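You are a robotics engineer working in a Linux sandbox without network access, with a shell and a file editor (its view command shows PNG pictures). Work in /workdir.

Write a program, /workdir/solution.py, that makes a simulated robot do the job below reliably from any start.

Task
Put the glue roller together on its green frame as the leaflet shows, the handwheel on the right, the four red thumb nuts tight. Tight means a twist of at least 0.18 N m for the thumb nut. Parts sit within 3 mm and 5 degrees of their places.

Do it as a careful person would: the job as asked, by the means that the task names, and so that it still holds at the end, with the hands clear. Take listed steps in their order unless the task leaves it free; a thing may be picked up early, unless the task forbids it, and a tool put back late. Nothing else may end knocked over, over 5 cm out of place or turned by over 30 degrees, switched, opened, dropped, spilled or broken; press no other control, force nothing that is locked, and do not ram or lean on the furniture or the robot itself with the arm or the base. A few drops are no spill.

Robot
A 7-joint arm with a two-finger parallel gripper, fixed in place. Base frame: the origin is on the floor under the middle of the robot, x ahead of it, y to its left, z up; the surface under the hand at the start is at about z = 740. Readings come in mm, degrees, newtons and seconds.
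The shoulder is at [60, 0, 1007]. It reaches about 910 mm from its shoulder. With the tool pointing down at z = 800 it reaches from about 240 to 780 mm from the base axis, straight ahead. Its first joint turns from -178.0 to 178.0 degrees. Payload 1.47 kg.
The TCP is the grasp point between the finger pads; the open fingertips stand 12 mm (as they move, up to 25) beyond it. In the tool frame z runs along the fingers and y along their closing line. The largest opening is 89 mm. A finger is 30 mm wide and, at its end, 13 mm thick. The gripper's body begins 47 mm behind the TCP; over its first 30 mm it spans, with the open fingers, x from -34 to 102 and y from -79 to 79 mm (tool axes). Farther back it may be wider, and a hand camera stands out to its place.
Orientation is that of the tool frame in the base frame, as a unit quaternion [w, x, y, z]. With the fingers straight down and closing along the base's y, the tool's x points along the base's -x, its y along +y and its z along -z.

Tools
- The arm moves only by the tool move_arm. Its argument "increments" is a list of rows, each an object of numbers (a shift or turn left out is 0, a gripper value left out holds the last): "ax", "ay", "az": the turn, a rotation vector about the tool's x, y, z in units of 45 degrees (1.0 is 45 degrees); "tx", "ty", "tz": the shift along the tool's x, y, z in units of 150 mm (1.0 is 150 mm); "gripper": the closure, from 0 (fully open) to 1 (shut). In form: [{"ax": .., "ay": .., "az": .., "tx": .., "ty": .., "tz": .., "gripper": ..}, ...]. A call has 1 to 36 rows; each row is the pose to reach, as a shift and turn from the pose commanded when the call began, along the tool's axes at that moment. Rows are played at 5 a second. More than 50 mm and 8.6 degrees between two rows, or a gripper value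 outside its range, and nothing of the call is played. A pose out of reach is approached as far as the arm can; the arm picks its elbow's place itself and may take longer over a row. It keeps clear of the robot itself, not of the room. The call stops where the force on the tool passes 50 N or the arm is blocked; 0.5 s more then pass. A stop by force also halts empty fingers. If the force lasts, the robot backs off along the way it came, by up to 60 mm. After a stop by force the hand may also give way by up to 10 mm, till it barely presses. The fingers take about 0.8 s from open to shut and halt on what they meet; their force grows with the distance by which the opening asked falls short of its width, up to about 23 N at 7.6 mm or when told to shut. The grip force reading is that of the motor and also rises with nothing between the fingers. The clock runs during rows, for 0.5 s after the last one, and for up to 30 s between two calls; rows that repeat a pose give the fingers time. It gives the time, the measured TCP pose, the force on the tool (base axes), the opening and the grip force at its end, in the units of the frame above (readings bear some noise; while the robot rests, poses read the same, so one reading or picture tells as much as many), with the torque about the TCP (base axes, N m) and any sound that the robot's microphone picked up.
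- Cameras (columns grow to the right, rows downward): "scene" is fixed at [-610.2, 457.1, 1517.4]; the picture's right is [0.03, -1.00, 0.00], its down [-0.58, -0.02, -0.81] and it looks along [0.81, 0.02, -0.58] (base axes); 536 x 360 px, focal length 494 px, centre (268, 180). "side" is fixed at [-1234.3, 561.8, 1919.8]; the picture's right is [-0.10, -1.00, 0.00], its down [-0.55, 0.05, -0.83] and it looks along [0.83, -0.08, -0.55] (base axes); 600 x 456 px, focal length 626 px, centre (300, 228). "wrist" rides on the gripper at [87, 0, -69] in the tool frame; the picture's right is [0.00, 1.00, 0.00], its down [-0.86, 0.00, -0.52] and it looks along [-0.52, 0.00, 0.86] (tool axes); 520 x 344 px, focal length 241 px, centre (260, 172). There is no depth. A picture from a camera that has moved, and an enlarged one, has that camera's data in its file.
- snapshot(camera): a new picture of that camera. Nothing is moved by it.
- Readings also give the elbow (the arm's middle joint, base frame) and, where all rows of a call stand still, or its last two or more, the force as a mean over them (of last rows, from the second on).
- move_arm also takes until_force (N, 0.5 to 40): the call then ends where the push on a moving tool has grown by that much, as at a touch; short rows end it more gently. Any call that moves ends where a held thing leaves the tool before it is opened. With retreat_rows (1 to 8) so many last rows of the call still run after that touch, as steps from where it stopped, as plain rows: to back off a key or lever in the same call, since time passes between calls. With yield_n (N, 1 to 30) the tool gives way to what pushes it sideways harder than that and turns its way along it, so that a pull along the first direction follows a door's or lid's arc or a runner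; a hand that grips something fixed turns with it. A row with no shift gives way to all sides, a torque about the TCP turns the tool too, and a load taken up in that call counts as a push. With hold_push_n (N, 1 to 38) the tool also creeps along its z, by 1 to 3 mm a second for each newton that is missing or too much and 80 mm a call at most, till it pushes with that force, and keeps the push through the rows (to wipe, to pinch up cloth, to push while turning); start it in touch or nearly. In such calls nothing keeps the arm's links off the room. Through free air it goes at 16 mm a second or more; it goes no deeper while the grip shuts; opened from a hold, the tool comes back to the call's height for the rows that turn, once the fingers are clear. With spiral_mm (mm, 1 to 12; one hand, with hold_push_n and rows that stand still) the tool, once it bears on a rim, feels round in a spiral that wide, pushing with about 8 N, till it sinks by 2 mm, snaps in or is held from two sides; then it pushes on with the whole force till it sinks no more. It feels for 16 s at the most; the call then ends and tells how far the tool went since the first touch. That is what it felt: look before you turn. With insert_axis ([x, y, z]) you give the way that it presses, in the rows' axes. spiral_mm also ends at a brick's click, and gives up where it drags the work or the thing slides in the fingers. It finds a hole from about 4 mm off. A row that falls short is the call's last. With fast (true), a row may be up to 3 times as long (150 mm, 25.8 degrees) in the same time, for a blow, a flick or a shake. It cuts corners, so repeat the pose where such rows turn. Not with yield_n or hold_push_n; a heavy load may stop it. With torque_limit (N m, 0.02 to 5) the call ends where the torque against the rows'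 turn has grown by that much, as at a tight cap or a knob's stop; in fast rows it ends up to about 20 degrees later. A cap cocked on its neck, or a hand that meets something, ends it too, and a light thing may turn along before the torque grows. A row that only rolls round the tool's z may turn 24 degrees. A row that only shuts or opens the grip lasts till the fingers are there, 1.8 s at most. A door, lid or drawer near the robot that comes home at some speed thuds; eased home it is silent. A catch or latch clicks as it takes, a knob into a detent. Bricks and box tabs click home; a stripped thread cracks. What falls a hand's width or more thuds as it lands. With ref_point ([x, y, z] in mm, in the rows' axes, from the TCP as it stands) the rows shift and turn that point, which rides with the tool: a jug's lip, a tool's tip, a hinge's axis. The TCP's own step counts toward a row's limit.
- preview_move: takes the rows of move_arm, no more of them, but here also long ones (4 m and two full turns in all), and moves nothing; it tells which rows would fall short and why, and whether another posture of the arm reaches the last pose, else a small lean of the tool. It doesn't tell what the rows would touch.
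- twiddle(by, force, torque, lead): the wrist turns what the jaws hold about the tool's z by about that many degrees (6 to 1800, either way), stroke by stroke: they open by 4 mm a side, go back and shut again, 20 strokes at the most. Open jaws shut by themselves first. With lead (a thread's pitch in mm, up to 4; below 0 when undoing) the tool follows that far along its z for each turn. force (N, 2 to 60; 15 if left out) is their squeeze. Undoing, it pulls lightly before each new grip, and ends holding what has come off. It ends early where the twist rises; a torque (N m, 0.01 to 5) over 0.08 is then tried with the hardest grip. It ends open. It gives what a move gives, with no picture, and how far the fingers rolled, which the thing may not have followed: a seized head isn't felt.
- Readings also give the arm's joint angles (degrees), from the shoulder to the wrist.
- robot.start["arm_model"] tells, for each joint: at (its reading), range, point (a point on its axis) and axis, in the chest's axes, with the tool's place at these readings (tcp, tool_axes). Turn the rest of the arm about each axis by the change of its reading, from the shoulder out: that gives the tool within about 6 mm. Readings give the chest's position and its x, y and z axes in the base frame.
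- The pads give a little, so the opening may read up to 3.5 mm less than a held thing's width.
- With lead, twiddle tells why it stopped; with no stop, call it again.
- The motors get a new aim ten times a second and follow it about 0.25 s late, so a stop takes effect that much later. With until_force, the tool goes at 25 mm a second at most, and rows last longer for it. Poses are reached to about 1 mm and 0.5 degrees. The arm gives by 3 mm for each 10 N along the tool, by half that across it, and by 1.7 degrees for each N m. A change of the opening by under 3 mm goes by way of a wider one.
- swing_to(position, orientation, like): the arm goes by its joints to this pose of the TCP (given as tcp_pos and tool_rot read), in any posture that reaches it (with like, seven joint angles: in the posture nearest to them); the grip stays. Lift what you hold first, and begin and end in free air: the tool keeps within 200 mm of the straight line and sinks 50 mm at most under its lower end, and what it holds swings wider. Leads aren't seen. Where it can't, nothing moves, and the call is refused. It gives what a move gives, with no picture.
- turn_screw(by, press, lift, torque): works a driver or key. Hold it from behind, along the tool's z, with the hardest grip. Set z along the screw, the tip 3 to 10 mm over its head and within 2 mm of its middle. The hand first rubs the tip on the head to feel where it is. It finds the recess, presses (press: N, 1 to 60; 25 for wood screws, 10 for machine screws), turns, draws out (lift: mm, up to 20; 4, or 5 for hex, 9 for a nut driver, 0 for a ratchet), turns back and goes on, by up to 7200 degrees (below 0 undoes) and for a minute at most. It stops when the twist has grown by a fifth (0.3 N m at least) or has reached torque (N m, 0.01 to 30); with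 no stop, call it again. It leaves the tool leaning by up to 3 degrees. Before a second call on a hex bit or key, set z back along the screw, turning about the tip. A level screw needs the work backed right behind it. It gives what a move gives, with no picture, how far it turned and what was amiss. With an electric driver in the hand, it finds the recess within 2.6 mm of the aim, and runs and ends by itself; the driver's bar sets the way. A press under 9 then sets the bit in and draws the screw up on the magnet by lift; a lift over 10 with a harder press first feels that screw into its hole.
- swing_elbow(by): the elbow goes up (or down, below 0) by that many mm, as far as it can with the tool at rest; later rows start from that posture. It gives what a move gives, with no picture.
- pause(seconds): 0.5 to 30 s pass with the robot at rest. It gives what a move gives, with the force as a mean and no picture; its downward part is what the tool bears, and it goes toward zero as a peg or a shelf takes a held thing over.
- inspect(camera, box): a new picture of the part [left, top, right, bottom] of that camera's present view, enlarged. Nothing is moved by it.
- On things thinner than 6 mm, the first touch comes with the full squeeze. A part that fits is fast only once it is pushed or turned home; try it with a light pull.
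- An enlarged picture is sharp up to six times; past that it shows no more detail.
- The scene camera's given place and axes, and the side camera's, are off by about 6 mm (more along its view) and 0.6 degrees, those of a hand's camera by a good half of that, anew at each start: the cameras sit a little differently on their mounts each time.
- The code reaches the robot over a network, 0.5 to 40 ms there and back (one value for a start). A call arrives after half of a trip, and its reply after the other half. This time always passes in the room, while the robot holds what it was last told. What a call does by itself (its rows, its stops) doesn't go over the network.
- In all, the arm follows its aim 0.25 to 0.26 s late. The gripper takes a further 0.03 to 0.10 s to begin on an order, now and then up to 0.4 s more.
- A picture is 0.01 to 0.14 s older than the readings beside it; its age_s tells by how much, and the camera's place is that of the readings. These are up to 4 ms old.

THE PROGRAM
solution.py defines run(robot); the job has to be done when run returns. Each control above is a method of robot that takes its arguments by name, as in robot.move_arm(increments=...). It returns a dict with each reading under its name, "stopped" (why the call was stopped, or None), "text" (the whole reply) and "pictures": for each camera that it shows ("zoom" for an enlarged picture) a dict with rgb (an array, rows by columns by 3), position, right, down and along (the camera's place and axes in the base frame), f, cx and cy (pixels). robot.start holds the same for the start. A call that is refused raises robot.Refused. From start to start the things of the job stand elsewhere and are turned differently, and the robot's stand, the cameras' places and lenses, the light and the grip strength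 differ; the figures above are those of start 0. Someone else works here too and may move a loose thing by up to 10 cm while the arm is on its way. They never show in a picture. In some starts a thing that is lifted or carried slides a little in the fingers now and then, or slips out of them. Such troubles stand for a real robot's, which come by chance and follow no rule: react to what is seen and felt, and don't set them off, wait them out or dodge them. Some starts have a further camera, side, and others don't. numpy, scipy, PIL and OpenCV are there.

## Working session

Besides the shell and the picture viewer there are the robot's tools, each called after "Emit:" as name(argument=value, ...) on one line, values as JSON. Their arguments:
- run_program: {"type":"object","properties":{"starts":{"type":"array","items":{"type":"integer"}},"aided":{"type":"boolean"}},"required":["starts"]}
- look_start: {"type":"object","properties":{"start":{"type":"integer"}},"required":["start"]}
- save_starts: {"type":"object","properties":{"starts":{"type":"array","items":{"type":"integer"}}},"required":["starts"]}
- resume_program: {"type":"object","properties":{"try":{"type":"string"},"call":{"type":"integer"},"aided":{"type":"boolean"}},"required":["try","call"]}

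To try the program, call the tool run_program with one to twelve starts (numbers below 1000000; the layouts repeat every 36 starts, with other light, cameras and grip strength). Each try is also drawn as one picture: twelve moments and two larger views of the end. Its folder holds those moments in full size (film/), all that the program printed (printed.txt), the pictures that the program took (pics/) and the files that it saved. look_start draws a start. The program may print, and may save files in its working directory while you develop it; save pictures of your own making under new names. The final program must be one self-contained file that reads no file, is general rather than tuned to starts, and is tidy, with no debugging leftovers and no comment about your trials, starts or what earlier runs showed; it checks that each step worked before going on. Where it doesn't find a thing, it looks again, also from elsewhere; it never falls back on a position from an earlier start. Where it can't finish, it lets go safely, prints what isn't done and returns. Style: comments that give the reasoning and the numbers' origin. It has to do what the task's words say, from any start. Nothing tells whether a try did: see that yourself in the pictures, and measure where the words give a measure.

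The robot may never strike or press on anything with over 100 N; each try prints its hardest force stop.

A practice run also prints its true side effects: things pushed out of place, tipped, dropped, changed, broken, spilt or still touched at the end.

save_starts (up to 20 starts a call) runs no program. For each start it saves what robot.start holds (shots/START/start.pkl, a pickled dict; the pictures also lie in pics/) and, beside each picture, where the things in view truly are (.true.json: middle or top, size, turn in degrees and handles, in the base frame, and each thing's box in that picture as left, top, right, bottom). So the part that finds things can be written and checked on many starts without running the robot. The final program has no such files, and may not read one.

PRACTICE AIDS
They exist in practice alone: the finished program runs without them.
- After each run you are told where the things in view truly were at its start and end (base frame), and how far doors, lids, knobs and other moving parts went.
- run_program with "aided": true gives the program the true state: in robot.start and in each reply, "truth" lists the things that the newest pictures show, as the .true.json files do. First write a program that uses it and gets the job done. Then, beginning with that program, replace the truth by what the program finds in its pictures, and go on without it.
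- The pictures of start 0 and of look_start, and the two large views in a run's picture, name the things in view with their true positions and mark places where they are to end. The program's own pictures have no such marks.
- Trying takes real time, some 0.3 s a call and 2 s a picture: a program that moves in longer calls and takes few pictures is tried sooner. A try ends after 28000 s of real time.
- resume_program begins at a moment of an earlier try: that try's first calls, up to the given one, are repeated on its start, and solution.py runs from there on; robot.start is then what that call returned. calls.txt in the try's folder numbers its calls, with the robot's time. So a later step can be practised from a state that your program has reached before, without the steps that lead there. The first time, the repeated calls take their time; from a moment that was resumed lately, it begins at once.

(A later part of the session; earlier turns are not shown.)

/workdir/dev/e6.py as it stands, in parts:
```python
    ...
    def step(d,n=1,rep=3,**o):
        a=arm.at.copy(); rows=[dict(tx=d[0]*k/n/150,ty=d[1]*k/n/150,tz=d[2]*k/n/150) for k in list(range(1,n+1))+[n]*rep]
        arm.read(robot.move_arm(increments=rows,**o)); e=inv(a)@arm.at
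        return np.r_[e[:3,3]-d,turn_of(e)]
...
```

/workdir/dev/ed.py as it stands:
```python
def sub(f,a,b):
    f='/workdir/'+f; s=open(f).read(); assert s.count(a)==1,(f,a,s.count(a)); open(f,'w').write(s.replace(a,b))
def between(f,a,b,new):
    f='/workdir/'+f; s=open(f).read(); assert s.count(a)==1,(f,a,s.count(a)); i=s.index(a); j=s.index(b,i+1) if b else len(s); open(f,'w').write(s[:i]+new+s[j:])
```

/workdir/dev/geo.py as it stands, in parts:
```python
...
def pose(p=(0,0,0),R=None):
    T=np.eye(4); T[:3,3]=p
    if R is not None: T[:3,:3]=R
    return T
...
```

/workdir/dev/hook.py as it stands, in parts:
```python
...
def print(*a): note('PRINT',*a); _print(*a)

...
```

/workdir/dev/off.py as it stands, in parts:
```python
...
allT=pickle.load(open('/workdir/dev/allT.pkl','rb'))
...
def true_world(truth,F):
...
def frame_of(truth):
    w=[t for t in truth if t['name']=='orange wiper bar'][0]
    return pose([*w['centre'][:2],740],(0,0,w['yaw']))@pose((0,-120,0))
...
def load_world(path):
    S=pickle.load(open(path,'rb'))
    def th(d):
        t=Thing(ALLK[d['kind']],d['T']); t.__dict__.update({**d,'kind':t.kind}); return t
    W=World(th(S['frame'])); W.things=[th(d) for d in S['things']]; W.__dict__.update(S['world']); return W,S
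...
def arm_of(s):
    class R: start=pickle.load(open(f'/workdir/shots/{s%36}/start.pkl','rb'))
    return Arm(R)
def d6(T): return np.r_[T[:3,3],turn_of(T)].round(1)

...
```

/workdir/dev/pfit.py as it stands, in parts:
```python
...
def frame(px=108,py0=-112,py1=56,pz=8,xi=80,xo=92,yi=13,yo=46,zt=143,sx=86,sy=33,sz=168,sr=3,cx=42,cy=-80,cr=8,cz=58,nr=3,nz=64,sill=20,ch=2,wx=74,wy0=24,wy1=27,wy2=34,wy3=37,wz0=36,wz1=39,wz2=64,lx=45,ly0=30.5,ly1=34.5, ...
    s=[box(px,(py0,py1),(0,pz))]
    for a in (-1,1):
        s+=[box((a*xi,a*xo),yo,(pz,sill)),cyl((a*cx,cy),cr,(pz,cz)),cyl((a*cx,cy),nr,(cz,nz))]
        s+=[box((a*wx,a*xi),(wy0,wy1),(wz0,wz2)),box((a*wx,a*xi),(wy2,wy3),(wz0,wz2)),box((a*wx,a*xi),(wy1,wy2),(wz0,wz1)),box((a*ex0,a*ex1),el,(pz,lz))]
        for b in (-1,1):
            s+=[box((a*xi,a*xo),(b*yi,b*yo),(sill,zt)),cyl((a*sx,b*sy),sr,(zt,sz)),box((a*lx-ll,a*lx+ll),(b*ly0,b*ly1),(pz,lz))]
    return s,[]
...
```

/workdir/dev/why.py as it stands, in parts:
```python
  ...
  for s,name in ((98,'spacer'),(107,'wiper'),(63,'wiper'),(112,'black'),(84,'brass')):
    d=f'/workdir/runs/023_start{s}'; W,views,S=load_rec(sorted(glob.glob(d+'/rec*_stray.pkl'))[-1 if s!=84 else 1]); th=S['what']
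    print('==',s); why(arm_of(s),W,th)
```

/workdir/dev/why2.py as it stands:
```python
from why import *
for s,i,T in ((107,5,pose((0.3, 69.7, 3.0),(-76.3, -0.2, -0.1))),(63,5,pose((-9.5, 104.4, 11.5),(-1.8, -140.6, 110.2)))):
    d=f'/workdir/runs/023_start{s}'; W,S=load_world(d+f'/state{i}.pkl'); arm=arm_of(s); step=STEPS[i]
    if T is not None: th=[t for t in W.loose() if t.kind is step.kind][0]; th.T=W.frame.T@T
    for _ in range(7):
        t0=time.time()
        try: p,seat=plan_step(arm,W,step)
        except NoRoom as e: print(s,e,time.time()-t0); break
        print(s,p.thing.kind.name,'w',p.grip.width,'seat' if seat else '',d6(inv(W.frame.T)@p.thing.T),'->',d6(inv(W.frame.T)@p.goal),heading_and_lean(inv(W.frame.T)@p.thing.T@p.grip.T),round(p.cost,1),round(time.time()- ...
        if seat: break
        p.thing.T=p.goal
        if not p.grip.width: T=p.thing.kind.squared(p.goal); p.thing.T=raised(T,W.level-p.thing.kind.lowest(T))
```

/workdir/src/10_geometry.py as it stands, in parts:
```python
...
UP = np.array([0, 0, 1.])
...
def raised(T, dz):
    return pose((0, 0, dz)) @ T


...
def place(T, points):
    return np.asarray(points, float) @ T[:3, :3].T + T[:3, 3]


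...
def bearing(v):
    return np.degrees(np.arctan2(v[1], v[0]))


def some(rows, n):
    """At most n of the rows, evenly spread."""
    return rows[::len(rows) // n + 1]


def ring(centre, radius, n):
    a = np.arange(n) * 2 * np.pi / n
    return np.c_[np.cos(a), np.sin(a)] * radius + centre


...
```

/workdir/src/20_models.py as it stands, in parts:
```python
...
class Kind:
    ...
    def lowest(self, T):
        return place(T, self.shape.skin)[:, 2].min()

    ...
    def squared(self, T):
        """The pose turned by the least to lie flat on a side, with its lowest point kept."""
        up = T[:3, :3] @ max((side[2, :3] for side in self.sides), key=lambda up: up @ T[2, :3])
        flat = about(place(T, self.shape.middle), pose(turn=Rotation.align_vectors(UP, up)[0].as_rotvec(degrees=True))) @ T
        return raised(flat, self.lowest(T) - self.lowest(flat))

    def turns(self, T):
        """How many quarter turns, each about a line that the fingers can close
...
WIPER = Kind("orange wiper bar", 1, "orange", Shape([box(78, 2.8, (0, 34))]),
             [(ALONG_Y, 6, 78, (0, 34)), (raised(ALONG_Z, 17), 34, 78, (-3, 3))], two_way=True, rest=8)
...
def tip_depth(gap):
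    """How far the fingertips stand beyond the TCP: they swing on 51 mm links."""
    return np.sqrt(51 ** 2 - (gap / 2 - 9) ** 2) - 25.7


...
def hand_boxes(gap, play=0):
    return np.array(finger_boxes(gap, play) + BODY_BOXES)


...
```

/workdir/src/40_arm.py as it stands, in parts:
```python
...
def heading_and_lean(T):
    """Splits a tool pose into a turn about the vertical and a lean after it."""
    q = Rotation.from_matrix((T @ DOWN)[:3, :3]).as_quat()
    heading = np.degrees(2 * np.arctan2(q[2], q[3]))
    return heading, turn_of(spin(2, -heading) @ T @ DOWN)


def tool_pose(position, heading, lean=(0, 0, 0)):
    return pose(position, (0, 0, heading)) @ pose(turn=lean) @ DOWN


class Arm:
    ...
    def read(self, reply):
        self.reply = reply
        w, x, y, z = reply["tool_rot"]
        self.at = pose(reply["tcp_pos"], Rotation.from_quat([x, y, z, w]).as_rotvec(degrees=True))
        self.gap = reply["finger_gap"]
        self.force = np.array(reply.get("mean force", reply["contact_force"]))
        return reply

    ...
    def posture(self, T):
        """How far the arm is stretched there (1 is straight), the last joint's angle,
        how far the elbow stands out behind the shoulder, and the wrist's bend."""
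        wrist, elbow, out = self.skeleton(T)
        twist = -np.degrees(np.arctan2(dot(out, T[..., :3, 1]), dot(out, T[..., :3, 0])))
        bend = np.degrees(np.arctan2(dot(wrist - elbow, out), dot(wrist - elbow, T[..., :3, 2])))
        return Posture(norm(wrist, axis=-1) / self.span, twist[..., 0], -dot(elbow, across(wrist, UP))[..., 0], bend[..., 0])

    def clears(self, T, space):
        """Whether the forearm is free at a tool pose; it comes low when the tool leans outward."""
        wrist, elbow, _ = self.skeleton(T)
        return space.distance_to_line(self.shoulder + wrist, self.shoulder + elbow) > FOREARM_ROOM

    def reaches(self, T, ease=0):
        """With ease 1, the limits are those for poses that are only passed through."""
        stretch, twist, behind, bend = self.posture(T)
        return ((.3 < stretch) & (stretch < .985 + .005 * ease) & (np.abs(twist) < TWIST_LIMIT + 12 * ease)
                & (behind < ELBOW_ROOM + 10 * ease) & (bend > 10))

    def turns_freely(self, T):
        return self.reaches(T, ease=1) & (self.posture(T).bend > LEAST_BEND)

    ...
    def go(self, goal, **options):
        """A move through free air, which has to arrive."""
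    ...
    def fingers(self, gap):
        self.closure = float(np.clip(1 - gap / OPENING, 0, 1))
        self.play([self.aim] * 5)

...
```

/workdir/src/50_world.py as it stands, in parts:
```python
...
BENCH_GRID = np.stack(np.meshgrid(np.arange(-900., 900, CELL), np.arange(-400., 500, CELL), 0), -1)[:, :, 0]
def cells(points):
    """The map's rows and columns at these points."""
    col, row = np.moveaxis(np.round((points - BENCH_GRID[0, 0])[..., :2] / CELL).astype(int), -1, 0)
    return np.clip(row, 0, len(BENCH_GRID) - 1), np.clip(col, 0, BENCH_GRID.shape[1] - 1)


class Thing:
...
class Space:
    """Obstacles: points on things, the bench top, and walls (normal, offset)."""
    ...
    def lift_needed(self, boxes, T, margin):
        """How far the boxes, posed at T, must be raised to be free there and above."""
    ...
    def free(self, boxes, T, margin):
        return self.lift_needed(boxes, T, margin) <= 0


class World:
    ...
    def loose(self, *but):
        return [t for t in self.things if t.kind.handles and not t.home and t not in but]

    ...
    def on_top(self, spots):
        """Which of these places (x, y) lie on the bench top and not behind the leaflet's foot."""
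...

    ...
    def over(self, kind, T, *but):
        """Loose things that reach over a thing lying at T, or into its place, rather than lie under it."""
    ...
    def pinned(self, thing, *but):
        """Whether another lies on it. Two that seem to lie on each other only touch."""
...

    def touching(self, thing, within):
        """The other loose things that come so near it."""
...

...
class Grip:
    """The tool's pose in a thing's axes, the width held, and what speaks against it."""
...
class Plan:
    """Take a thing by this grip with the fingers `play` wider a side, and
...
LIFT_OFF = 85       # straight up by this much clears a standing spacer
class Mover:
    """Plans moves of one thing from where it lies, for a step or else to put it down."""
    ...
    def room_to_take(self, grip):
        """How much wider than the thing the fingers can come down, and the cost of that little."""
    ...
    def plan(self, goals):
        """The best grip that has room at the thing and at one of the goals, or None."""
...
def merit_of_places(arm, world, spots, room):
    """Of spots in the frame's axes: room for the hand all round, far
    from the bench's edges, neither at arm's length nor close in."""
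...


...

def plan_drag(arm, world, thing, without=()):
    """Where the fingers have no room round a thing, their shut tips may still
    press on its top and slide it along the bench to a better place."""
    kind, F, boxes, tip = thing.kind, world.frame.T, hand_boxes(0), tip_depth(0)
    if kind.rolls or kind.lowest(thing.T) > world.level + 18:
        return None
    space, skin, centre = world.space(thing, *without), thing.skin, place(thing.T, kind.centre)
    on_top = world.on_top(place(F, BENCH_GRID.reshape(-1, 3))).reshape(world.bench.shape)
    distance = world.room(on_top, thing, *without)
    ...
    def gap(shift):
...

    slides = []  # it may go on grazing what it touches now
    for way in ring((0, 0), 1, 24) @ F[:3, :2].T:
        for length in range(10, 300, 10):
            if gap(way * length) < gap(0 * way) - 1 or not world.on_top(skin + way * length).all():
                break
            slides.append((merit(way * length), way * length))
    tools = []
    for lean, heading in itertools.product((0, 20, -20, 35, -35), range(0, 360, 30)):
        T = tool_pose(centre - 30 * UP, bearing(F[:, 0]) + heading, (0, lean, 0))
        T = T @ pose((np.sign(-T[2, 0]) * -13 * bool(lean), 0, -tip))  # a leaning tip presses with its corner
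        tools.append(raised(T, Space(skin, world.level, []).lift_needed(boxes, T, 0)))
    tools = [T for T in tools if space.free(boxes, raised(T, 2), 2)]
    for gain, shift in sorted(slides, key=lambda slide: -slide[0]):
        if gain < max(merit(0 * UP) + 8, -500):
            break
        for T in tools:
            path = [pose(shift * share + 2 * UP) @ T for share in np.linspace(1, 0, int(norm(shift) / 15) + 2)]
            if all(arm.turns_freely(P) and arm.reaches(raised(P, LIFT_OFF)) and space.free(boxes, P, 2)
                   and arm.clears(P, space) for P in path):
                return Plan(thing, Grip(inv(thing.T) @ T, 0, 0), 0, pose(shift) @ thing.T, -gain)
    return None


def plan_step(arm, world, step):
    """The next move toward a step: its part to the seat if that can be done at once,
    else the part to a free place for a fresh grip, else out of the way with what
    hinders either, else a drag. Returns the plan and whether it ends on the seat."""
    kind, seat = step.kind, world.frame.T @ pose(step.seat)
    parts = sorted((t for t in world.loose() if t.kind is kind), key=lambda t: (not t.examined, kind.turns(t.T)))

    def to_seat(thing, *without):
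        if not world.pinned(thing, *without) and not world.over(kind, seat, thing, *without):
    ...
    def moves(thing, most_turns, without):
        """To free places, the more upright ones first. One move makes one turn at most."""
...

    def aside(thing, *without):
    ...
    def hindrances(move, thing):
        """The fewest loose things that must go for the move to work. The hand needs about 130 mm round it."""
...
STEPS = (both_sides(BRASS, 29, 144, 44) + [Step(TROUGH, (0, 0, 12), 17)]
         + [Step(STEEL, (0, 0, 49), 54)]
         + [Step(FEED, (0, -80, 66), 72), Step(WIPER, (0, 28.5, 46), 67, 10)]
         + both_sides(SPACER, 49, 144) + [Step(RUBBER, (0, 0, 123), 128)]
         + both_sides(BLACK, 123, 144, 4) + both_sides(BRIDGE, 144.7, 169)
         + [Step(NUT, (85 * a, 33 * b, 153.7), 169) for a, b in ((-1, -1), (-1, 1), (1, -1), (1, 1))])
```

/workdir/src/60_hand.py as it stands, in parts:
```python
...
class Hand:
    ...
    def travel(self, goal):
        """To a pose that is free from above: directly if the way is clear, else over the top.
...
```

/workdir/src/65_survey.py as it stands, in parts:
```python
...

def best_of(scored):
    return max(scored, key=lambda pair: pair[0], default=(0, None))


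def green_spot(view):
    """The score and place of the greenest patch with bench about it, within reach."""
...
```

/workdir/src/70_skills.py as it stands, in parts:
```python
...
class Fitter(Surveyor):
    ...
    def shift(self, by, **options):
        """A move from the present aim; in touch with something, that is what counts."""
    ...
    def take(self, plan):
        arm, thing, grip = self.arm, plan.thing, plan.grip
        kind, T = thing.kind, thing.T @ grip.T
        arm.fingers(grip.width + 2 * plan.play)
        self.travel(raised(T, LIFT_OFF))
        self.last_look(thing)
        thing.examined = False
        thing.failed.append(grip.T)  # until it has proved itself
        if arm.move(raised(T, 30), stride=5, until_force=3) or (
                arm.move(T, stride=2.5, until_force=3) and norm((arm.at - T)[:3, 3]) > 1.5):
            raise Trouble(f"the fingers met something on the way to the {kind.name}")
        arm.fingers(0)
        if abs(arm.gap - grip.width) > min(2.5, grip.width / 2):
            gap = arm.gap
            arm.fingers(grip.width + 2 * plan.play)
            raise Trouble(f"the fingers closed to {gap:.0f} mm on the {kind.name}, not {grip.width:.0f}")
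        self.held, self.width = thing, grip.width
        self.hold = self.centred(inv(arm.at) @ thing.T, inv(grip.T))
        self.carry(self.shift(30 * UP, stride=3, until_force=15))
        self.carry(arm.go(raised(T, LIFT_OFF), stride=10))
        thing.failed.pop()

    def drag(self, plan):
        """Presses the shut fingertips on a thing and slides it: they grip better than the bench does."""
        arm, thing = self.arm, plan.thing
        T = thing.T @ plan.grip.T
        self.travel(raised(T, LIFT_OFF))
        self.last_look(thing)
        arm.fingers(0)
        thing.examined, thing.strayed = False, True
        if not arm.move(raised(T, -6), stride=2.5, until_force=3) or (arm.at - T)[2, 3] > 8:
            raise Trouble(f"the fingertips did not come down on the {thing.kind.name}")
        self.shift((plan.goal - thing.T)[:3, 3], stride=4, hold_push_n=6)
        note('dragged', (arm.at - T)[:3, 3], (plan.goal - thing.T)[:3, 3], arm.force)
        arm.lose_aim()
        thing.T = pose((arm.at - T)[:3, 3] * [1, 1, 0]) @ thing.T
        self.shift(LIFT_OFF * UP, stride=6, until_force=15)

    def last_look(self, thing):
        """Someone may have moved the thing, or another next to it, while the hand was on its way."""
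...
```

```bash
cd /workdir && cat > /tmp/e.py <<'E'
exec(open('dev/ed.py').read())
f='src/50_world.py'
between(f,"    def aside(thing, *without):","    def for_fresh_grip",'''    def aside(thing, *without):
        plans = moves(thing, thing.kind.turns(thing.T), without)
        return next((plan for plan in plans if norm((plan.goal - thing.T)[:3, 3]) > 40), None)

    def drag(thing, *without):
        if not world.pinned(thing, *without):
            return plan_drag(arm, world, thing, without)

''')
between(f,"    # A tumbled part is better","    raise NoRoom",'''    def making_way(move, thing, tried=()):
        """A move that takes something out of the way of this one for good, or out of the way of that."""
        def helps(plan):
            if plan:
                other, before = plan.thing, plan.thing.T
                other.T = plan.goal
                works = move(thing, *(t for t in hindering if t is not other))
                other.T = before
                return works

        hindering = hindrances(move, thing)
        attempts = [moves(t, t.kind.turns(t.T), ()) for t in hindering] + [map(drag, hindering)]
        deeper = (making_way(aside, t, (*tried, thing, *hindering)) for t in hindering if t not in tried)
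        return next(itertools.chain(filter(helps, itertools.chain(*attempts)), filter(None, deeper)), None)

    # A tumbled part is better set upright first: straight to its seat, the hand would lean far over.
    ways = sorted(itertools.product((to_seat, for_fresh_grip), parts),
                  key=lambda way: way[0] is to_seat and kind.turns(way[1].T) > 0)
    for move, thing in ways:
        if plan := move(thing):
            return plan, move is to_seat
    for move, thing in ways + list(itertools.product((drag, aside), parts)):
        if plan := move in (drag, aside) and move(thing) or making_way(move, thing):
            return plan, False
''')
E
python3 /tmp/e.py; cd dev; cat > prof.py <<'E'
from why import *
s,i,T=(107,5,pose((0.3, 69.7, 3.0),(-76.3, -0.2, -0.1)))
d=f'/workdir/runs/023_start{s}'; W,S=load_world(d+f'/state{i}.pkl'); arm=arm_of(s); step=STEPS[i]
th=[t for t in W.loose() if t.kind is step.kind][0]; th.T=W.frame.T@T
near=W.touching(th,280); print([(t.kind.name,d6(inv(W.frame.T)@t.T)[:3]) for t in W.loose()], len(near))
src=open('/workdir/src/50_world.py').read(); a=src.index('def plan_drag'); b=src.index('def plan_step')
exec(src[a:b].replace("    for gain, shift in sorted","    print(len(tools),[(round(g),(sh@F[:3,:3]).round().tolist()) for g,sh in sorted(slides,key=lambda s:-s[0])[:8]],gap(0*UP),max(norm(s[1]) for s in slides))\n    for gain, shift in sorted"))
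print(plan_drag(arm,W,th,near))
E
timeout 500 python3 prof.py
```

```text
[('orange wiper bar', array([ 0.3, 69.7,  3. ])), ('rubber roller', array([-280. ,    5.6,   38. ])), ('white spacer block', array([344.7, -42.9,   0. ])), ('white spacer block', array([177.3, -32.8,   0. ])), ('bridge bar', array([335. , 100.1,  16.7])), ('bridge bar', array([385. , 100.2,  16.7])), ('thumb nut', array([251.8,  42.2,   0. ])), ('thumb nut', array([211.6, 156.6,   0. ])), ('thumb nut', array([114.6,  93.1,   0. ])), ('thumb nut', array([148.8,  20.1,   0. ])), ('black bearing block', array([ 148.4, -105.6,    0. ])), ('black bearing block', array([ 96.8, 168. ,  -0. ]))] 10
15 [(80, [210.0, -0.0, 0.0]), (21, [-220.0, 0.0, -0.0]), (18, [-230.0, 0.0, -0.0]), (17, [-210.0, 0.0, -0.0]), (14, [-240.0, 0.0, -0.0]), (10, [-250.0, 0.0, -0.0]), (6, [-260.0, 0.0, -0.0]), (1, [-270.0, 0.0, -0.0])] -0.04262997235848598 290.00000000000006
None
```

```bash
cd /workdir/dev; cat >> prof.py <<'E'
space=W.space(th,*near); F=W.frame.T; boxes=hand_boxes(0); centre=place(th.T,WIPER.centre)
for lean,heading in itertools.product((0,10,-10,20,-20,35,-35),range(0,360,30)):
    T = tool_pose(centre - 30 * UP, bearing(F[:, 0]) + heading, (0, lean, 0)); T = T @ pose((np.sign(-T[2, 0]) * -13 * bool(lean), 0, -tip_depth(0)))
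    T=raised(T, Space(th.skin, W.level, []).lift_needed(boxes, T, 0))
    if space.free(boxes,raised(T,2),2):
        P=[pose(F[:3,0]*x+2*UP)@T for x in range(0,211,15)]
        print(lean,heading,d6(inv(F)@T)[:3],[''.join('.x'[not f(p)] for p in P) for f in (arm.turns_freely,lambda p:arm.reaches(raised(p,85)),lambda p:space.free(boxes,p,2),lambda p:arm.clears(p,space))],np.round(arm.posture(T),2))
E
timeout 500 python3 prof.py | tail -n +4
```

```text
0 0 [ 0.3 86.2 35.6] ['...............', '...............', '...xxxxxx......', '...............'] [   0.87  -70.6  -254.96   63.7 ]
0 90 [ 0.3 86.2 37.6] ['..xxxxxxxxxxxxx', 'xxxxxxxxxxxxxxx', '..xxxxxxxx.....', '...............'] [   0.87 -160.6  -254.4    63.91]
0 180 [ 0.3 86.2 35.6] ['...............', '...............', '...xxxxxx......', '...............'] [   0.87  109.4  -254.96   63.7 ]
0 210 [ 0.3 86.2 37.6] ['...............', '...............', '..xxxxxxx......', '...............'] [   0.87   79.4  -254.39   63.91]
0 270 [ 0.3 86.2 37.6] ['...............', '...............', '..xxxxxxxx.....', '...............'] [   0.87   19.4  -254.4    63.91]
0 330 [ 0.3 86.2 37.6] ['...............', '...............', '...xxxxxxx.....', '...............'] [   0.87  -40.6  -254.41   63.9 ]
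10 0 [-8.3 86.2 37.2] ['...............', '...............', '..xxxxxxx......', '...............'] [   0.85  -78.4  -251.44   59.02]
10 90 [ 0.3 77.7 37.2] ['xxxxxxxxxxxxxxx', 'xxxxxxxxxxxxxxx', '....xxxx.......', '...............'] [   0.92 -162.3  -269.27   80.54]
10 180 [ 8.8 86.2 37.7] ['...............', '...............', '....xxxxxx.....', '...............'] [   0.89  115.51 -260.08   70.33]
10 210 [ 7.7 90.5 37.7] ['...............', '...............', '..xxxxxxxx.....', '...............'] [   0.86   87.1  -253.14   61.63]
10 270 [ 0.3 94.8 37.4] ['...............', '...............', '..xxxxxxxx.....', '...............'] [   0.82   22.9  -244.61   47.94]
10 330 [-7.1 90.5 37.7] ['...............', '...............', '..xxxxxxxx.....', '...............'] [   0.83  -46.94 -246.37   51.44]
-10 0 [ 8.8 86.2 37.7] ['...............', '...............', '....xxxxxx.....', '...............'] [   0.89  -64.49 -260.08   70.33]
-10 90 [ 0.3 94.8 37.4] ['....xxxxxxxxxxx', 'xxxxxxxxxxxxxxx', '..xxxxxxxx.....', '...............'] [   0.82 -157.1  -244.61   47.94]
-10 180 [-8.3 86.2 37.2] ['...............', '...............', '..xxxxxxx......', '...............'] [   0.85  101.6  -251.44   59.02]
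-10 210 [-7.1 81.9 37.7] ['...............', '...............', '..xxxxxxx......', '...............'] [   0.88   72.68 -258.03   67.84]
-10 270 [ 0.3 77.7 37.2] ['...............', '...............', '....xxxx.......', '...............'] [   0.92   17.7  -269.27   80.54]
-10 330 [ 7.7 81.9 37.2] ['...............', '...............', '...xxxxxxx.....', '...............'] [   0.91  -37.01 -266.44   77.43]
20 90 [ 0.3 82.4 38.7] ['xxxxxxxxxxxxxxx', 'xxxxxxxxxxxxxxx', '....xxxx.......', '...............'] [   0.99 -162.26 -294.76  105.66]
20 270 [ 0.3 90.1 37.5] ['.......xxxxxxxx', '...............', '..xxxxxxxx.....', '...............'] [   0.76   30.97 -235.44   31.17]
-20 210 [-3.1 84.3 39. ] ['...............', '...............', '.xxxxx.........', '...............'] [   0.9    66.49 -265.37   74.24]
-20 270 [ 0.3 82.4 38.7] ['x..............', 'xxxxx..........', '...............', '...............'] [   0.99   17.74 -294.76  105.66]
-20 330 [ 3.6 84.3 38.7] ['...............', 'x..............', '......xxxxxx...', '...............'] [   0.97  -35.68 -286.66   95.65]
35 60 [ 2.  89.2 40. ] ['xxxxxxxxxxxxxxx', 'xxxxxxxxxxxxxxx', '......xx.......', '...............'] [   1.04 -134.32 -309.89  116.54]
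35 90 [ 0.3 89.6 39.3] ['xxxxxxxxxxxxxxx', 'xxxxxxxxxxxxxxx', '.....xxx.......', '...............'] [   1.1  -161.3  -328.61  124.8 ]
-35 240 [ 2.  89.2 40. ] ['xxxxxxxxxxxxxxx', 'xxxxxxxxxxxxxxx', '...............', '...............'] [   1.04   45.68 -309.89  116.54]
-35 270 [ 0.3 89.6 39.3] ['xxxxxxxxxxxxxxx', 'xxxxxxxxxxxxxxx', '...............', '...............'] [   1.1    18.7  -328.61  124.8 ]
```

```bash
cd /workdir && cat > /tmp/e.py <<'E'
exec(open('dev/ed.py').read())
f='src/50_world.py'
sub(f,"itertools.product((0, 20, -20, 35, -35), range(0, 360, 30))","itertools.product(sorted(range(-35, 36, 5), key=abs), range(0, 360, 30))")
sub(f,"    tools = [T for T in tools if space.free(boxes, raised(T, 2), 2)]\n","""
    def clear(T):
        return arm.reaches(T) and arm.reaches(raised(T, 50), ease=1) and space.free(boxes, raised(T, 2), 1.5) and arm.clears(T, space)

    tools = list(filter(clear, tools))
""")
sub(f,"""            path = [pose(shift * share + 2 * UP) @ T for share in np.linspace(1, 0, int(norm(shift) / 15) + 2)]
            if all(arm.turns_freely(P) and arm.reaches(raised(P, LIFT_OFF)) and space.free(boxes, P, 2)
                   and arm.clears(P, space) for P in path):
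""","""            if all(clear(pose(shift * share) @ T) for share in np.linspace(0, 1, int(norm(shift) / 12) + 2)):
""")
sub(f,"    for gain, shift in sorted(slides, key=lambda slide: -slide[0]):","    for gain, shift in some(sorted(slides, key=lambda slide: -slide[0])[:60], 20):")
f='src/70_skills.py'
sub(f,"""        self.travel(raised(T, LIFT_OFF))
        self.last_look(thing)
        arm.fingers(0)
""","""        arm.fingers(0)
        self.travel(raised(T, 50))
""")
sub(f,"self.shift(LIFT_OFF * UP, stride=6, until_force=15)","self.shift(50 * UP, stride=6, until_force=15)")
E
python3 /tmp/e.py; cd dev; cat > wtest.py <<'E'
from off import *
for s in eval(sys.argv[1]):
    F=frame_of(allT[s]); W=true_world(allT[s],F); arm=arm_of(s)
    for st in STEPS[:5]:
        t=[t for t in W.loose() if t.kind is st.kind]
        if t: t[0].T=F@pose(st.seat); t[0].home=True
    th=[t for t in W.loose() if t.kind is WIPER][0]; th.T=F@pose((0.3, 69.7, 3.0),(-76.3, -0.2, -0.1))
    t0=time.time(); p=plan_drag(arm,W,th,W.touching(th,280))
    print(s,place(inv(F),arm.shoulder)[:2].round(),p and (d6(inv(F)@p.goal)[:2],np.round(heading_and_lean(inv(F)@th.T@p.grip.T)[0]),heading_and_lean(inv(F)@th.T@p.grip.T)[1].round()),round(time.time()-t0,1),flush=True)
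E
timeout 550 python3 wtest.py "range(36)" | sed 's/np.float64//;s/array//g' | paste - -
```

```text
0 [ 113. -418.] (([210.3,  69.7]), (-90.0), ([ -0., -20.,  -0.])) 3.2	1 [  62. -417.] None 3.0
2 [ 120. -550.] None 3.5	3 [ 213. -468.] (([210.3,  69.7]), (-90.0), ([ -0., -20.,  -0.])) 2.1
4 [  62. -518.] (([210.3,  69.7]), (-90.0), ([ -0., -20.,  -0.])) 1.8	5 [ 113. -517.] (([210.3,  69.7]), (-90.0), ([ -0., -20.,  -0.])) 1.7
6 [ 170. -400.] None 4.7	7 [  62. -518.] (([210.3,  69.7]), (-90.0), ([ -0., -20.,  -0.])) 2.3
8 [ 170. -400.] None 4.6	9 [ 112. -468.] None 4.8
10 [ 163. -417.] (([210.3,  69.7]), (-90.0), ([ -0., -20.,  -0.])) 3.1	11 [ 113. -568.] None 2.7
12 [ 213. -468.] (([210.3,  69.7]), (-90.0), ([ -0., -20.,  -0.])) 1.9	13 [  12. -468.] None 4.6
14 [ 113. -468.] None 3.8	15 [ 163. -518.] (([210.3,  69.7]), (-90.0), ([ -0., -20.,  -0.])) 1.7
16 [ 420. -350.] (([210.3,  69.7]), (270.0), ([ -0., -20.,  -0.])) 1.7	17 [ 213. -468.] (([210.3,  69.7]), (-90.0), ([ -0., -20.,  -0.])) 1.6
18 [ -30. -400.] None 3.0	19 [ -30. -550.] None 2.4
20 [ 163. -417.] (([210.3,  69.7]), (-90.0), ([ -0., -20.,  -0.])) 2.2	21 [  13. -417.] None 3.5
22 [ -30. -400.] None 3.7	23 [  12. -468.] None 3.1
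24 [ 112. -418.] (([210.3,  69.7]), (-90.0), ([ -0., -20.,  -0.])) 3.3	25 [ 228. -518.] None 3.2
26 [ 113. -568.] None 3.0	27 [ 162. -468.] (([210.3,  69.7]), (-90.0), ([ -0., -20.,  -0.])) 2.0
28 [ 162. -468.] (([210.3,  69.7]), (-90.0), ([ -0., -20.,  -0.])) 2.4	29 [ 162. -468.] (([210.3,  69.7]), (-90.0), ([ -0., -20.,  -0.])) 2.6
30 [ 213. -468.] (([210.3,  69.7]), (-90.0), ([ -0., -20.,  -0.])) 1.9	31 [  62. -567.] None 3.3
32 [  12. -467.] None 4.1	33 [ 278. -468.] (([210.3,  69.7]), (270.0), ([ -0., -20.,  -0.])) 2.0
34 [ 113. -418.] (([210.3,  69.7]), (-90.0), ([ -0., -20.,  -0.])) 3.6	35 [ 212. -518.] None 2.7
```

```bash
cd /workdir && cat > /tmp/e.py <<'E'
exec(open('dev/ed.py').read())
f='src/50_world.py'
between(f,"def plan_drag(","def plan_step(",'''def better_places(arm, world, thing, without):
    """For each way that a thing can slide along the bench, the shift that
    leaves it best placed, if that is with room round it; the best first."""
    kind, F, skin = thing.kind, world.frame.T, thing.skin
    space = world.space(thing, *without)
    distance = world.room(world.on_top(place(F, BENCH_GRID.reshape(-1, 3))).reshape(world.bench.shape), thing, *without)

    def merit(shift):
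        room = distance[cells(place(inv(F), skin + shift))].min()
        return merit_of_places(arm, world, place(inv(F), [thing.middle + shift]), room)[0] if room > 14 else -np.inf

    def gap(shift):
        points = space.near(thing.middle + shift, kind.radius + 40).points
        return kind.shape.distance(place(inv(thing.T), points - shift)).min(initial=1)

    def slides(shift):  # it may go on grazing what it touches now
        return gap(shift) > gap(0 * UP) - 1 and world.on_top(skin + shift).all()

    found = [best_of((merit(shift) - norm(shift) / 20, shift)
                     for shift in itertools.takewhile(slides, np.outer(np.arange(10, 300, 10), way)))
             for way in ring((0, 0), 1, 24) @ F[:3, :2].T]
    return [shift for gain, shift in sorted(found, key=lambda f: -f[0]) if shift is not None and gain > merit(0 * UP) + 8]


def plan_drag(arm, world, thing, without=()):
    """Where the fingers have no room round a thing, their shut tips may still press on
    its top and slide it toward a better place, as far as the hand gets in one go."""
    kind, boxes, space = thing.kind, hand_boxes(0), world.space(thing, *without)
    shifts = [] if kind.rolls or kind.lowest(thing.T) > world.level + 18 else better_places(arm, world, thing, without)
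    if not shifts:
        return None

    def clear(T):
        return (arm.reaches(T) and arm.reaches(raised(T, 50), ease=1)
                and space.free(boxes, raised(T, 2), 2) and arm.clears(T, space))

    size, tools = kind.shape.high - kind.shape.low, []
    along = sorted((d for d in range(-60, 61, 20) if abs(d) < size.max() / 2 - 8), key=abs)
    for lean, d, heading in itertools.product((0, 10, -10, 20, -20), along, range(0, 360, 30)):
        spot = place(thing.T, kind.centre) + d * thing.T[:3, size.argmax()] * [1, 1, 0] - 30 * UP
        T = tool_pose(spot, bearing(world.frame.T[:, 0]) + heading, (0, lean, 0))
        T = T @ pose((-13 * np.sign(lean), 0, -tip_depth(0)))  # a leaning tip presses with its corner
        tools.append(raised(T, Space(thing.skin, world.level, []).lift_needed(boxes, T, 0)))
    tools = list(filter(clear, tools))
    for shift in shifts[:3]:
        steps, best = np.linspace(0 * UP, shift, round(norm(shift) / 10) + 1)[1:], (0, None)
        for T in tools:  # a less central or upright press has to get clearly farther
            if best[0] < len(steps) and clear(pose(steps[min(best[0] + 2, len(steps) - 1)]) @ T):
                best = best_of([best, (len(list(itertools.takewhile(lambda step: clear(pose(step) @ T), steps))), T)])
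        n, T = best
        if n >= min(4, len(steps)):
            return Plan(thing, Grip(inv(thing.T) @ T, 0, 0), 0, pose(steps[n - 1]) @ thing.T, 0)
    return None


''')
sub('src/65_survey.py','''def best_of(scored):
    return max(scored, key=lambda pair: pair[0], default=(0, None))


''','')
sub('src/10_geometry.py','''def ring(centre''','''def best_of(scored):
    return max(scored, key=lambda pair: pair[0], default=(0, None))


def ring(centre''')
E
python3 /tmp/e.py; cd dev; python3 - <<'E'
s=open('wtest.py').read(); a=s.index("    t0=time.time()")
open('wtest.py','w').write(s[:a]+'''    t0=time.time(); out=[]; near=W.touching(th,280)
    for _ in range(3):
        p=plan_drag(arm,W,th,near)
        if not p: break
        G=inv(F)@th.T@p.grip.T; h,l=heading_and_lean(G); out.append((round(G[0,3]),round(h),round(l[1]),'->',round((inv(F)@p.goal)[0,3]))); th.T=p.goal
    print(s,out,round(time.time()-t0),flush=True)
''')
E
timeout 570 python3 wtest.py "range(0,36)" | paste - -; python3 -c "
from off import *
for lean in (20,-20):
    T=tool_pose((0,0,0),0,(0,lean,0))@pose((-13*np.sign(lean),0,-tip_depth(0))); print(place(T,[(15,0,tip_depth(0)),(-15,0,tip_depth(0))]))"
```

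```text
0 [(-2, 210, -20, '->', -90), (-150, 0, 0, '->', -230)] 6	1 [(-2, 210, -20, '->', -90), (-150, 0, 0, '->', -230)] 5
2 [(69, 240, -10, '->', 200), (200, 0, 0, '->', 250)] 4	3 [(69, 240, -10, '->', 200), (200, 0, 0, '->', 185)] 4
4 [(69, 240, -10, '->', 200)] 2	5 [(69, 240, -10, '->', 200), (200, 0, 0, '->', 190)] 3
6 [(-2, 210, -20, '->', -90), (-150, 0, 0, '->', -220)] 4	7 [(69, 240, -10, '->', 200)] 2
8 [(-2, 210, -20, '->', -90), (-150, 0, 0, '->', -220)] 4	9 [(69, 240, -10, '->', 200), (200, 0, 0, '->', 185)] 4
10 [(-2, 210, -20, '->', -90), (-150, 0, 0, '->', -220)] 4	11 [(69, 240, -10, '->', 110), (150, 0, 0, '->', 200), (200, 0, 0, '->', 250)] 4
12 [(69, 240, -10, '->', 200), (200, 0, 0, '->', 185)] 4	13 [(-2, 210, -20, '->', -90), (-150, 0, 0, '->', -230), (-230, 30, 0, '->', -230)] 6
14 [(69, 240, -10, '->', 200), (200, 0, 0, '->', 185)] 4	15 [(69, 240, -10, '->', 200), (200, 0, 0, '->', 195)] 3
16 [(69, 240, -10, '->', 200), (200, 0, 0, '->', 185)] 3	17 [(69, 240, -10, '->', 200), (200, 0, 0, '->', 185)] 3
18 [(-2, 210, -20, '->', -90), (-150, 0, 0, '->', -230), (-230, 30, 0, '->', -230)] 4	19 [(-2, 210, -20, '->', -90), (-150, 0, 0, '->', -220)] 3
20 [(-2, 210, -20, '->', -90), (-150, 0, 0, '->', -220)] 3	21 [(-2, 210, -20, '->', -90), (-150, 0, 0, '->', -230)] 3
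22 [(-2, 210, -20, '->', -90), (-150, 0, 0, '->', -230), (-230, 30, 0, '->', -230)] 4	23 [(-2, 210, -20, '->', -90), (-150, 0, 0, '->', -230), (-230, 30, 0, '->', -230)] 4
24 [(-2, 210, -20, '->', -90), (-150, 0, 0, '->', -230)] 3	25 [(69, 240, -10, '->', 200), (200, 0, 0, '->', 195)] 3
26 [(69, 240, -10, '->', 110), (150, 0, 0, '->', 200), (200, 0, 0, '->', 250)] 4	27 [(69, 240, -10, '->', 200), (200, 0, 0, '->', 185)] 3
28 [(69, 240, -10, '->', 200), (200, 0, 0, '->', 185)] 3	29 [(69, 240, -10, '->', 200), (200, 0, 0, '->', 185)] 3
30 [(69, 240, -10, '->', 200), (200, 0, 0, '->', 185)] 3	31 [(69, 240, -10, '->', 70), (127, 0, 10, '->', 200), (200, 0, 0, '->', 250)] 4
32 [(-2, 210, -20, '->', -90), (-150, 0, 0, '->', -230), (-230, 30, 0, '->', -230)] 4	33 [(69, 240, -10, '->', 200), (200, 0, 0, '->', 190)] 3
34 [(-2, 210, -20, '->', -90), (-150, 0, 0, '->', -230)] 3	35 [(69, 240, -10, '->', 200), (200, 0, 0, '->', 195)] 3
[[-1.88  0.    0.68]
 [26.31  0.   -9.58]]
[[-26.31   0.    -9.58]
 [  1.88   0.     0.68]]
```

```bash
cd /workdir && sed -i 's/pose((-13 \* np.sign(lean), 0, -tip_depth(0)))/pose((13 * np.sign(lean), 0, -tip_depth(0)))/' src/50_world.py && (cd dev; timeout 300 python3 wtest.py "[0,2,11,19,26,31,35]"; timeout 250 python3 why2.py | sed 's/np.float64//;s/array//' | cut -c1-150); grep checkpoint runs/023_start107/log.txt | tail -1; n=$(grep checkpoint runs/023_start107/log.txt | tail -1 | cut -d' ' -f4); sed -n "$n,+45p" runs/023_start107/calls.txt | paste - - - - - -
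```

```text
0 [(40, -90, -20, '->', -160), (-160, 30, 0, '->', -218)] 3
2 [(-40, 270, -10, '->', 90), (150, 0, 0, '->', 200), (200, 0, 0, '->', 250)] 4
11 [(-40, -90, -10, '->', 90), (150, 0, 0, '->', 200), (200, 0, 0, '->', 250)] 4
19 [(40, 270, -10, '->', -90), (-150, 0, 0, '->', -220)] 3
26 [(-40, -90, -10, '->', 90), (150, 0, 0, '->', 200), (200, 0, 0, '->', 250)] 4
31 [(-40, -90, -10, '->', 90), (150, 0, 0, '->', 200), (200, 0, 0, '->', 250)] 4
35 [(40, -90, -20, '->', 200), (200, 0, 0, '->', 195)] 3
107 orange wiper bar w 0  [  0.3  69.7   3.  -76.3  -0.2  -0.1] -> [-89.7  69.7   3.  -76.3  -0.2  -0.1] ((269.99966104301893), ([  0., -10.,  -0.])) 
107 orange wiper bar w 0  [-89.7  69.2   2.8 -90.   -0.1   0. ] -> [-149.7   69.2    2.8  -90.    -0.1    0. ] ((90.00033919425363), ([ -0., -10.,  -0
107 orange wiper bar w 0  [-149.7   69.2    2.8  -90.    -0.1    0. ] -> [-169.    74.4    2.8  -90.    -0.1    0. ] ((90.00033919425363), ([ -0., -10
107 there is no room to take hold of the orange wiper bar and seat it 24.583475351333618
63 orange wiper bar w 0  [  -9.5  104.4   11.5   -1.8 -140.6  110.2] -> [-209.5  104.4   11.5   -1.8 -140.6  110.2] ((269.9971049696583), ([  0.02, -2
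63 orange wiper bar w 34  [-209.5  104.9    2.7   -2.  -126.4  126.4] -> [200.5 101.3   2.8 -87.8 -23.5  23.5] ((-1.786325862614911), ([-0.02, -0.02, 
63 orange wiper bar w 34  [200.5 101.3   2.8 -87.8 -23.5  23.5] -> [170.7 136.5  78.   23.5 -87.8  23.5] ((210.00000000000003), ([ -0., -40.,  -0.])) 
63 orange wiper bar w 6  [170.7 136.5  78.   23.5 -87.8  23.5] -> [192. 128.  34. 180.   0.  -0.] ((210.00000000000003), ([ -0., -30.,  -0.])) 12.3 0
63 orange wiper bar w 6 seat [192. 128.  34. 180.   0.  -0.] -> [  -0.    28.5   80.    -0.  -180.    -0. ] ((180.0), ([ 0., -0.,  0.])) 7.3 1
checkpoint 5 call 400 real 1880
400 937.0 s inspect	401 939.9 s move_arm	402 939.9 s inspect	403 944.2 s move_arm	404 944.2 s inspect	405 945.7 s move_arm
406 947.3 s move_arm	407 952.4 s move_arm	408 954.9 s move_arm	409 956.5 s move_arm	410 957.8 s move_arm	411 957.8 s inspect
412 977.7 s move_arm	413 980.0 s move_arm	414 980.0 s inspect	415 980.1 s inspect	416 983.5 s move_arm	417 987.2 s move_arm
418 989.1 s move_arm	419 992.4 s move_arm	420 994.8 s move_arm	421 996.5 s move_arm	422 997.8 s move_arm	423 999.5 s move_arm
424 1001.3 s move_arm	425 1005.2 s move_arm	426 1009.4 s move_arm	427 1011.7 s move_arm	428 1011.7 s inspect	429 1011.7 s inspect
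430 1013.7 s move_arm	431 1015.0 s move_arm	432 1015.0 s inspect	433 1015.0 s inspect	434 1017.6 s move_arm	435 1019.0 s move_arm
436 1019.0 s inspect	437 1019.0 s inspect	438 1035.7 s move_arm	439 1037.0 s move_arm	440 1037.0 s inspect	441 1041.7 s move_arm
442 1041.8 s inspect	443 1043.3 s move_arm	444 1044.6 s move_arm	445 1049.8 s move_arm		
```

```bash
cd /workdir && cat > /tmp/e.py <<'E'
exec(open('dev/ed.py').read())
f='src/50_world.py'
between(f,"    tools = list(filter(clear, tools))\n","def plan_step(",'''
    def first_pull(steps):
        """The press that gets farthest through these shifts, and how far, if others can take over from there."""
        best = 0, None
        for T in tools:  # a less central or upright press has to get clearly farther
            if best[0] < len(steps) and all(clear(pose(steps[k]) @ T) for k in (0, min(best[0] + 2, len(steps) - 1))):
                best = best_of([best, (len(list(itertools.takewhile(lambda step: clear(pose(step) @ T), steps))), T)])
        n, T = best
        if n == len(steps) or n > 4 and first_pull(steps[n - 1:]):
            return Plan(thing, Grip(inv(thing.T) @ T, 0, 0), 0, pose(steps[n - 1]) @ thing.T, 0)

    for shift in shifts[:3]:
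        end = pose(shift) @ kind.squared(thing.T)
        mover = Mover(arm, Thing(kind, raised(end, world.level - kind.lowest(end))), space)
        if any(mover.room_to_take(grip)[0] for grip in mover.options):
            if plan := first_pull(np.linspace(0 * UP, shift, round(norm(shift) / 10) + 1)):
                return plan
    return None


''')
sub(f,"slide it toward a better place, as far as the hand gets in one go.","slide it to a place where they have. That may take several pulls.")
E
python3 /tmp/e.py; cd dev; timeout 200 python3 wtest.py "[0,2,11,19,26,31,35]"; timeout 370 python3 why2.py | sed 's/np.float64//;s/array//' | cut -c1-90,150-
```

```text
0 [(40, -90, -20, '->', -160), (-160, 0, 0, '->', -230)] 8
2 [(-40, 270, -10, '->', 90), (150, 0, 0, '->', 200), (200, 0, 0, '->', 250)] 3
11 [(-40, -90, -10, '->', 90), (150, 0, 0, '->', 200), (200, 0, 0, '->', 250)] 3
19 [(40, 270, -10, '->', -90), (-150, 0, 0, '->', -220)] 3
26 [(-40, -90, -10, '->', 90), (150, 0, 0, '->', 200), (200, 0, 0, '->', 250)] 3
31 [(-40, -90, -10, '->', 90), (150, 0, 0, '->', 200), (200, 0, 0, '->', 250)] 3
35 [(40, -90, -20, '->', 200), (200, 0, 0, '->', 195)] 3
107 thumb nut w 26.2  [251.8  42.2   0.   -0.   -0.   49.8] -> [264. -40.   0.   0.  -0.  
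107 thumb nut w 26.2  [114.6  93.1   0.   -0.   -0.   66.7] -> [540. -76.   0.  -0.  -0. 1
107 orange wiper bar w 0  [  0.3  69.7   3.  -76.3  -0.2  -0.1] -> [200.3  69.7   3.  -76.0 24
107 orange wiper bar w 34  [200.3  69.2   2.8 -90.   -0.1   0. ] -> [200.5 106.7  78.   463.0 2
107 orange wiper bar w 6  [200.5 106.7  78.   46.7 -80.9  46.7] -> [180.  80.   0.   0.  -3
107 orange wiper bar w 6 seat [180.  80.   0.   0.  -0. -60.] -> [ 0.  28.5 46.   0.  -0. 
63 orange wiper bar w 0  [  -9.5  104.4   11.5   -1.8 -140.6  110.2] -> [-209.5  104.4   120.02,  -0.  ])) 0 28
63 orange wiper bar w 34  [-209.5  104.9    2.7   -2.  -126.4  126.4] -> [200.5 101.3   2.  0.  ])) 13.8 6
63 orange wiper bar w 34  [200.5 101.3   2.8 -87.8 -23.5  23.5] -> [170.7 136.5  78.   23. 24.5 2
63 orange wiper bar w 6  [170.7 136.5  78.   23.5 -87.8  23.5] -> [192. 128.  34. 180.   0
63 orange wiper bar w 6 seat [192. 128.  34. 180.   0.  -0.] -> [  -0.    28.5   80.    -0
```

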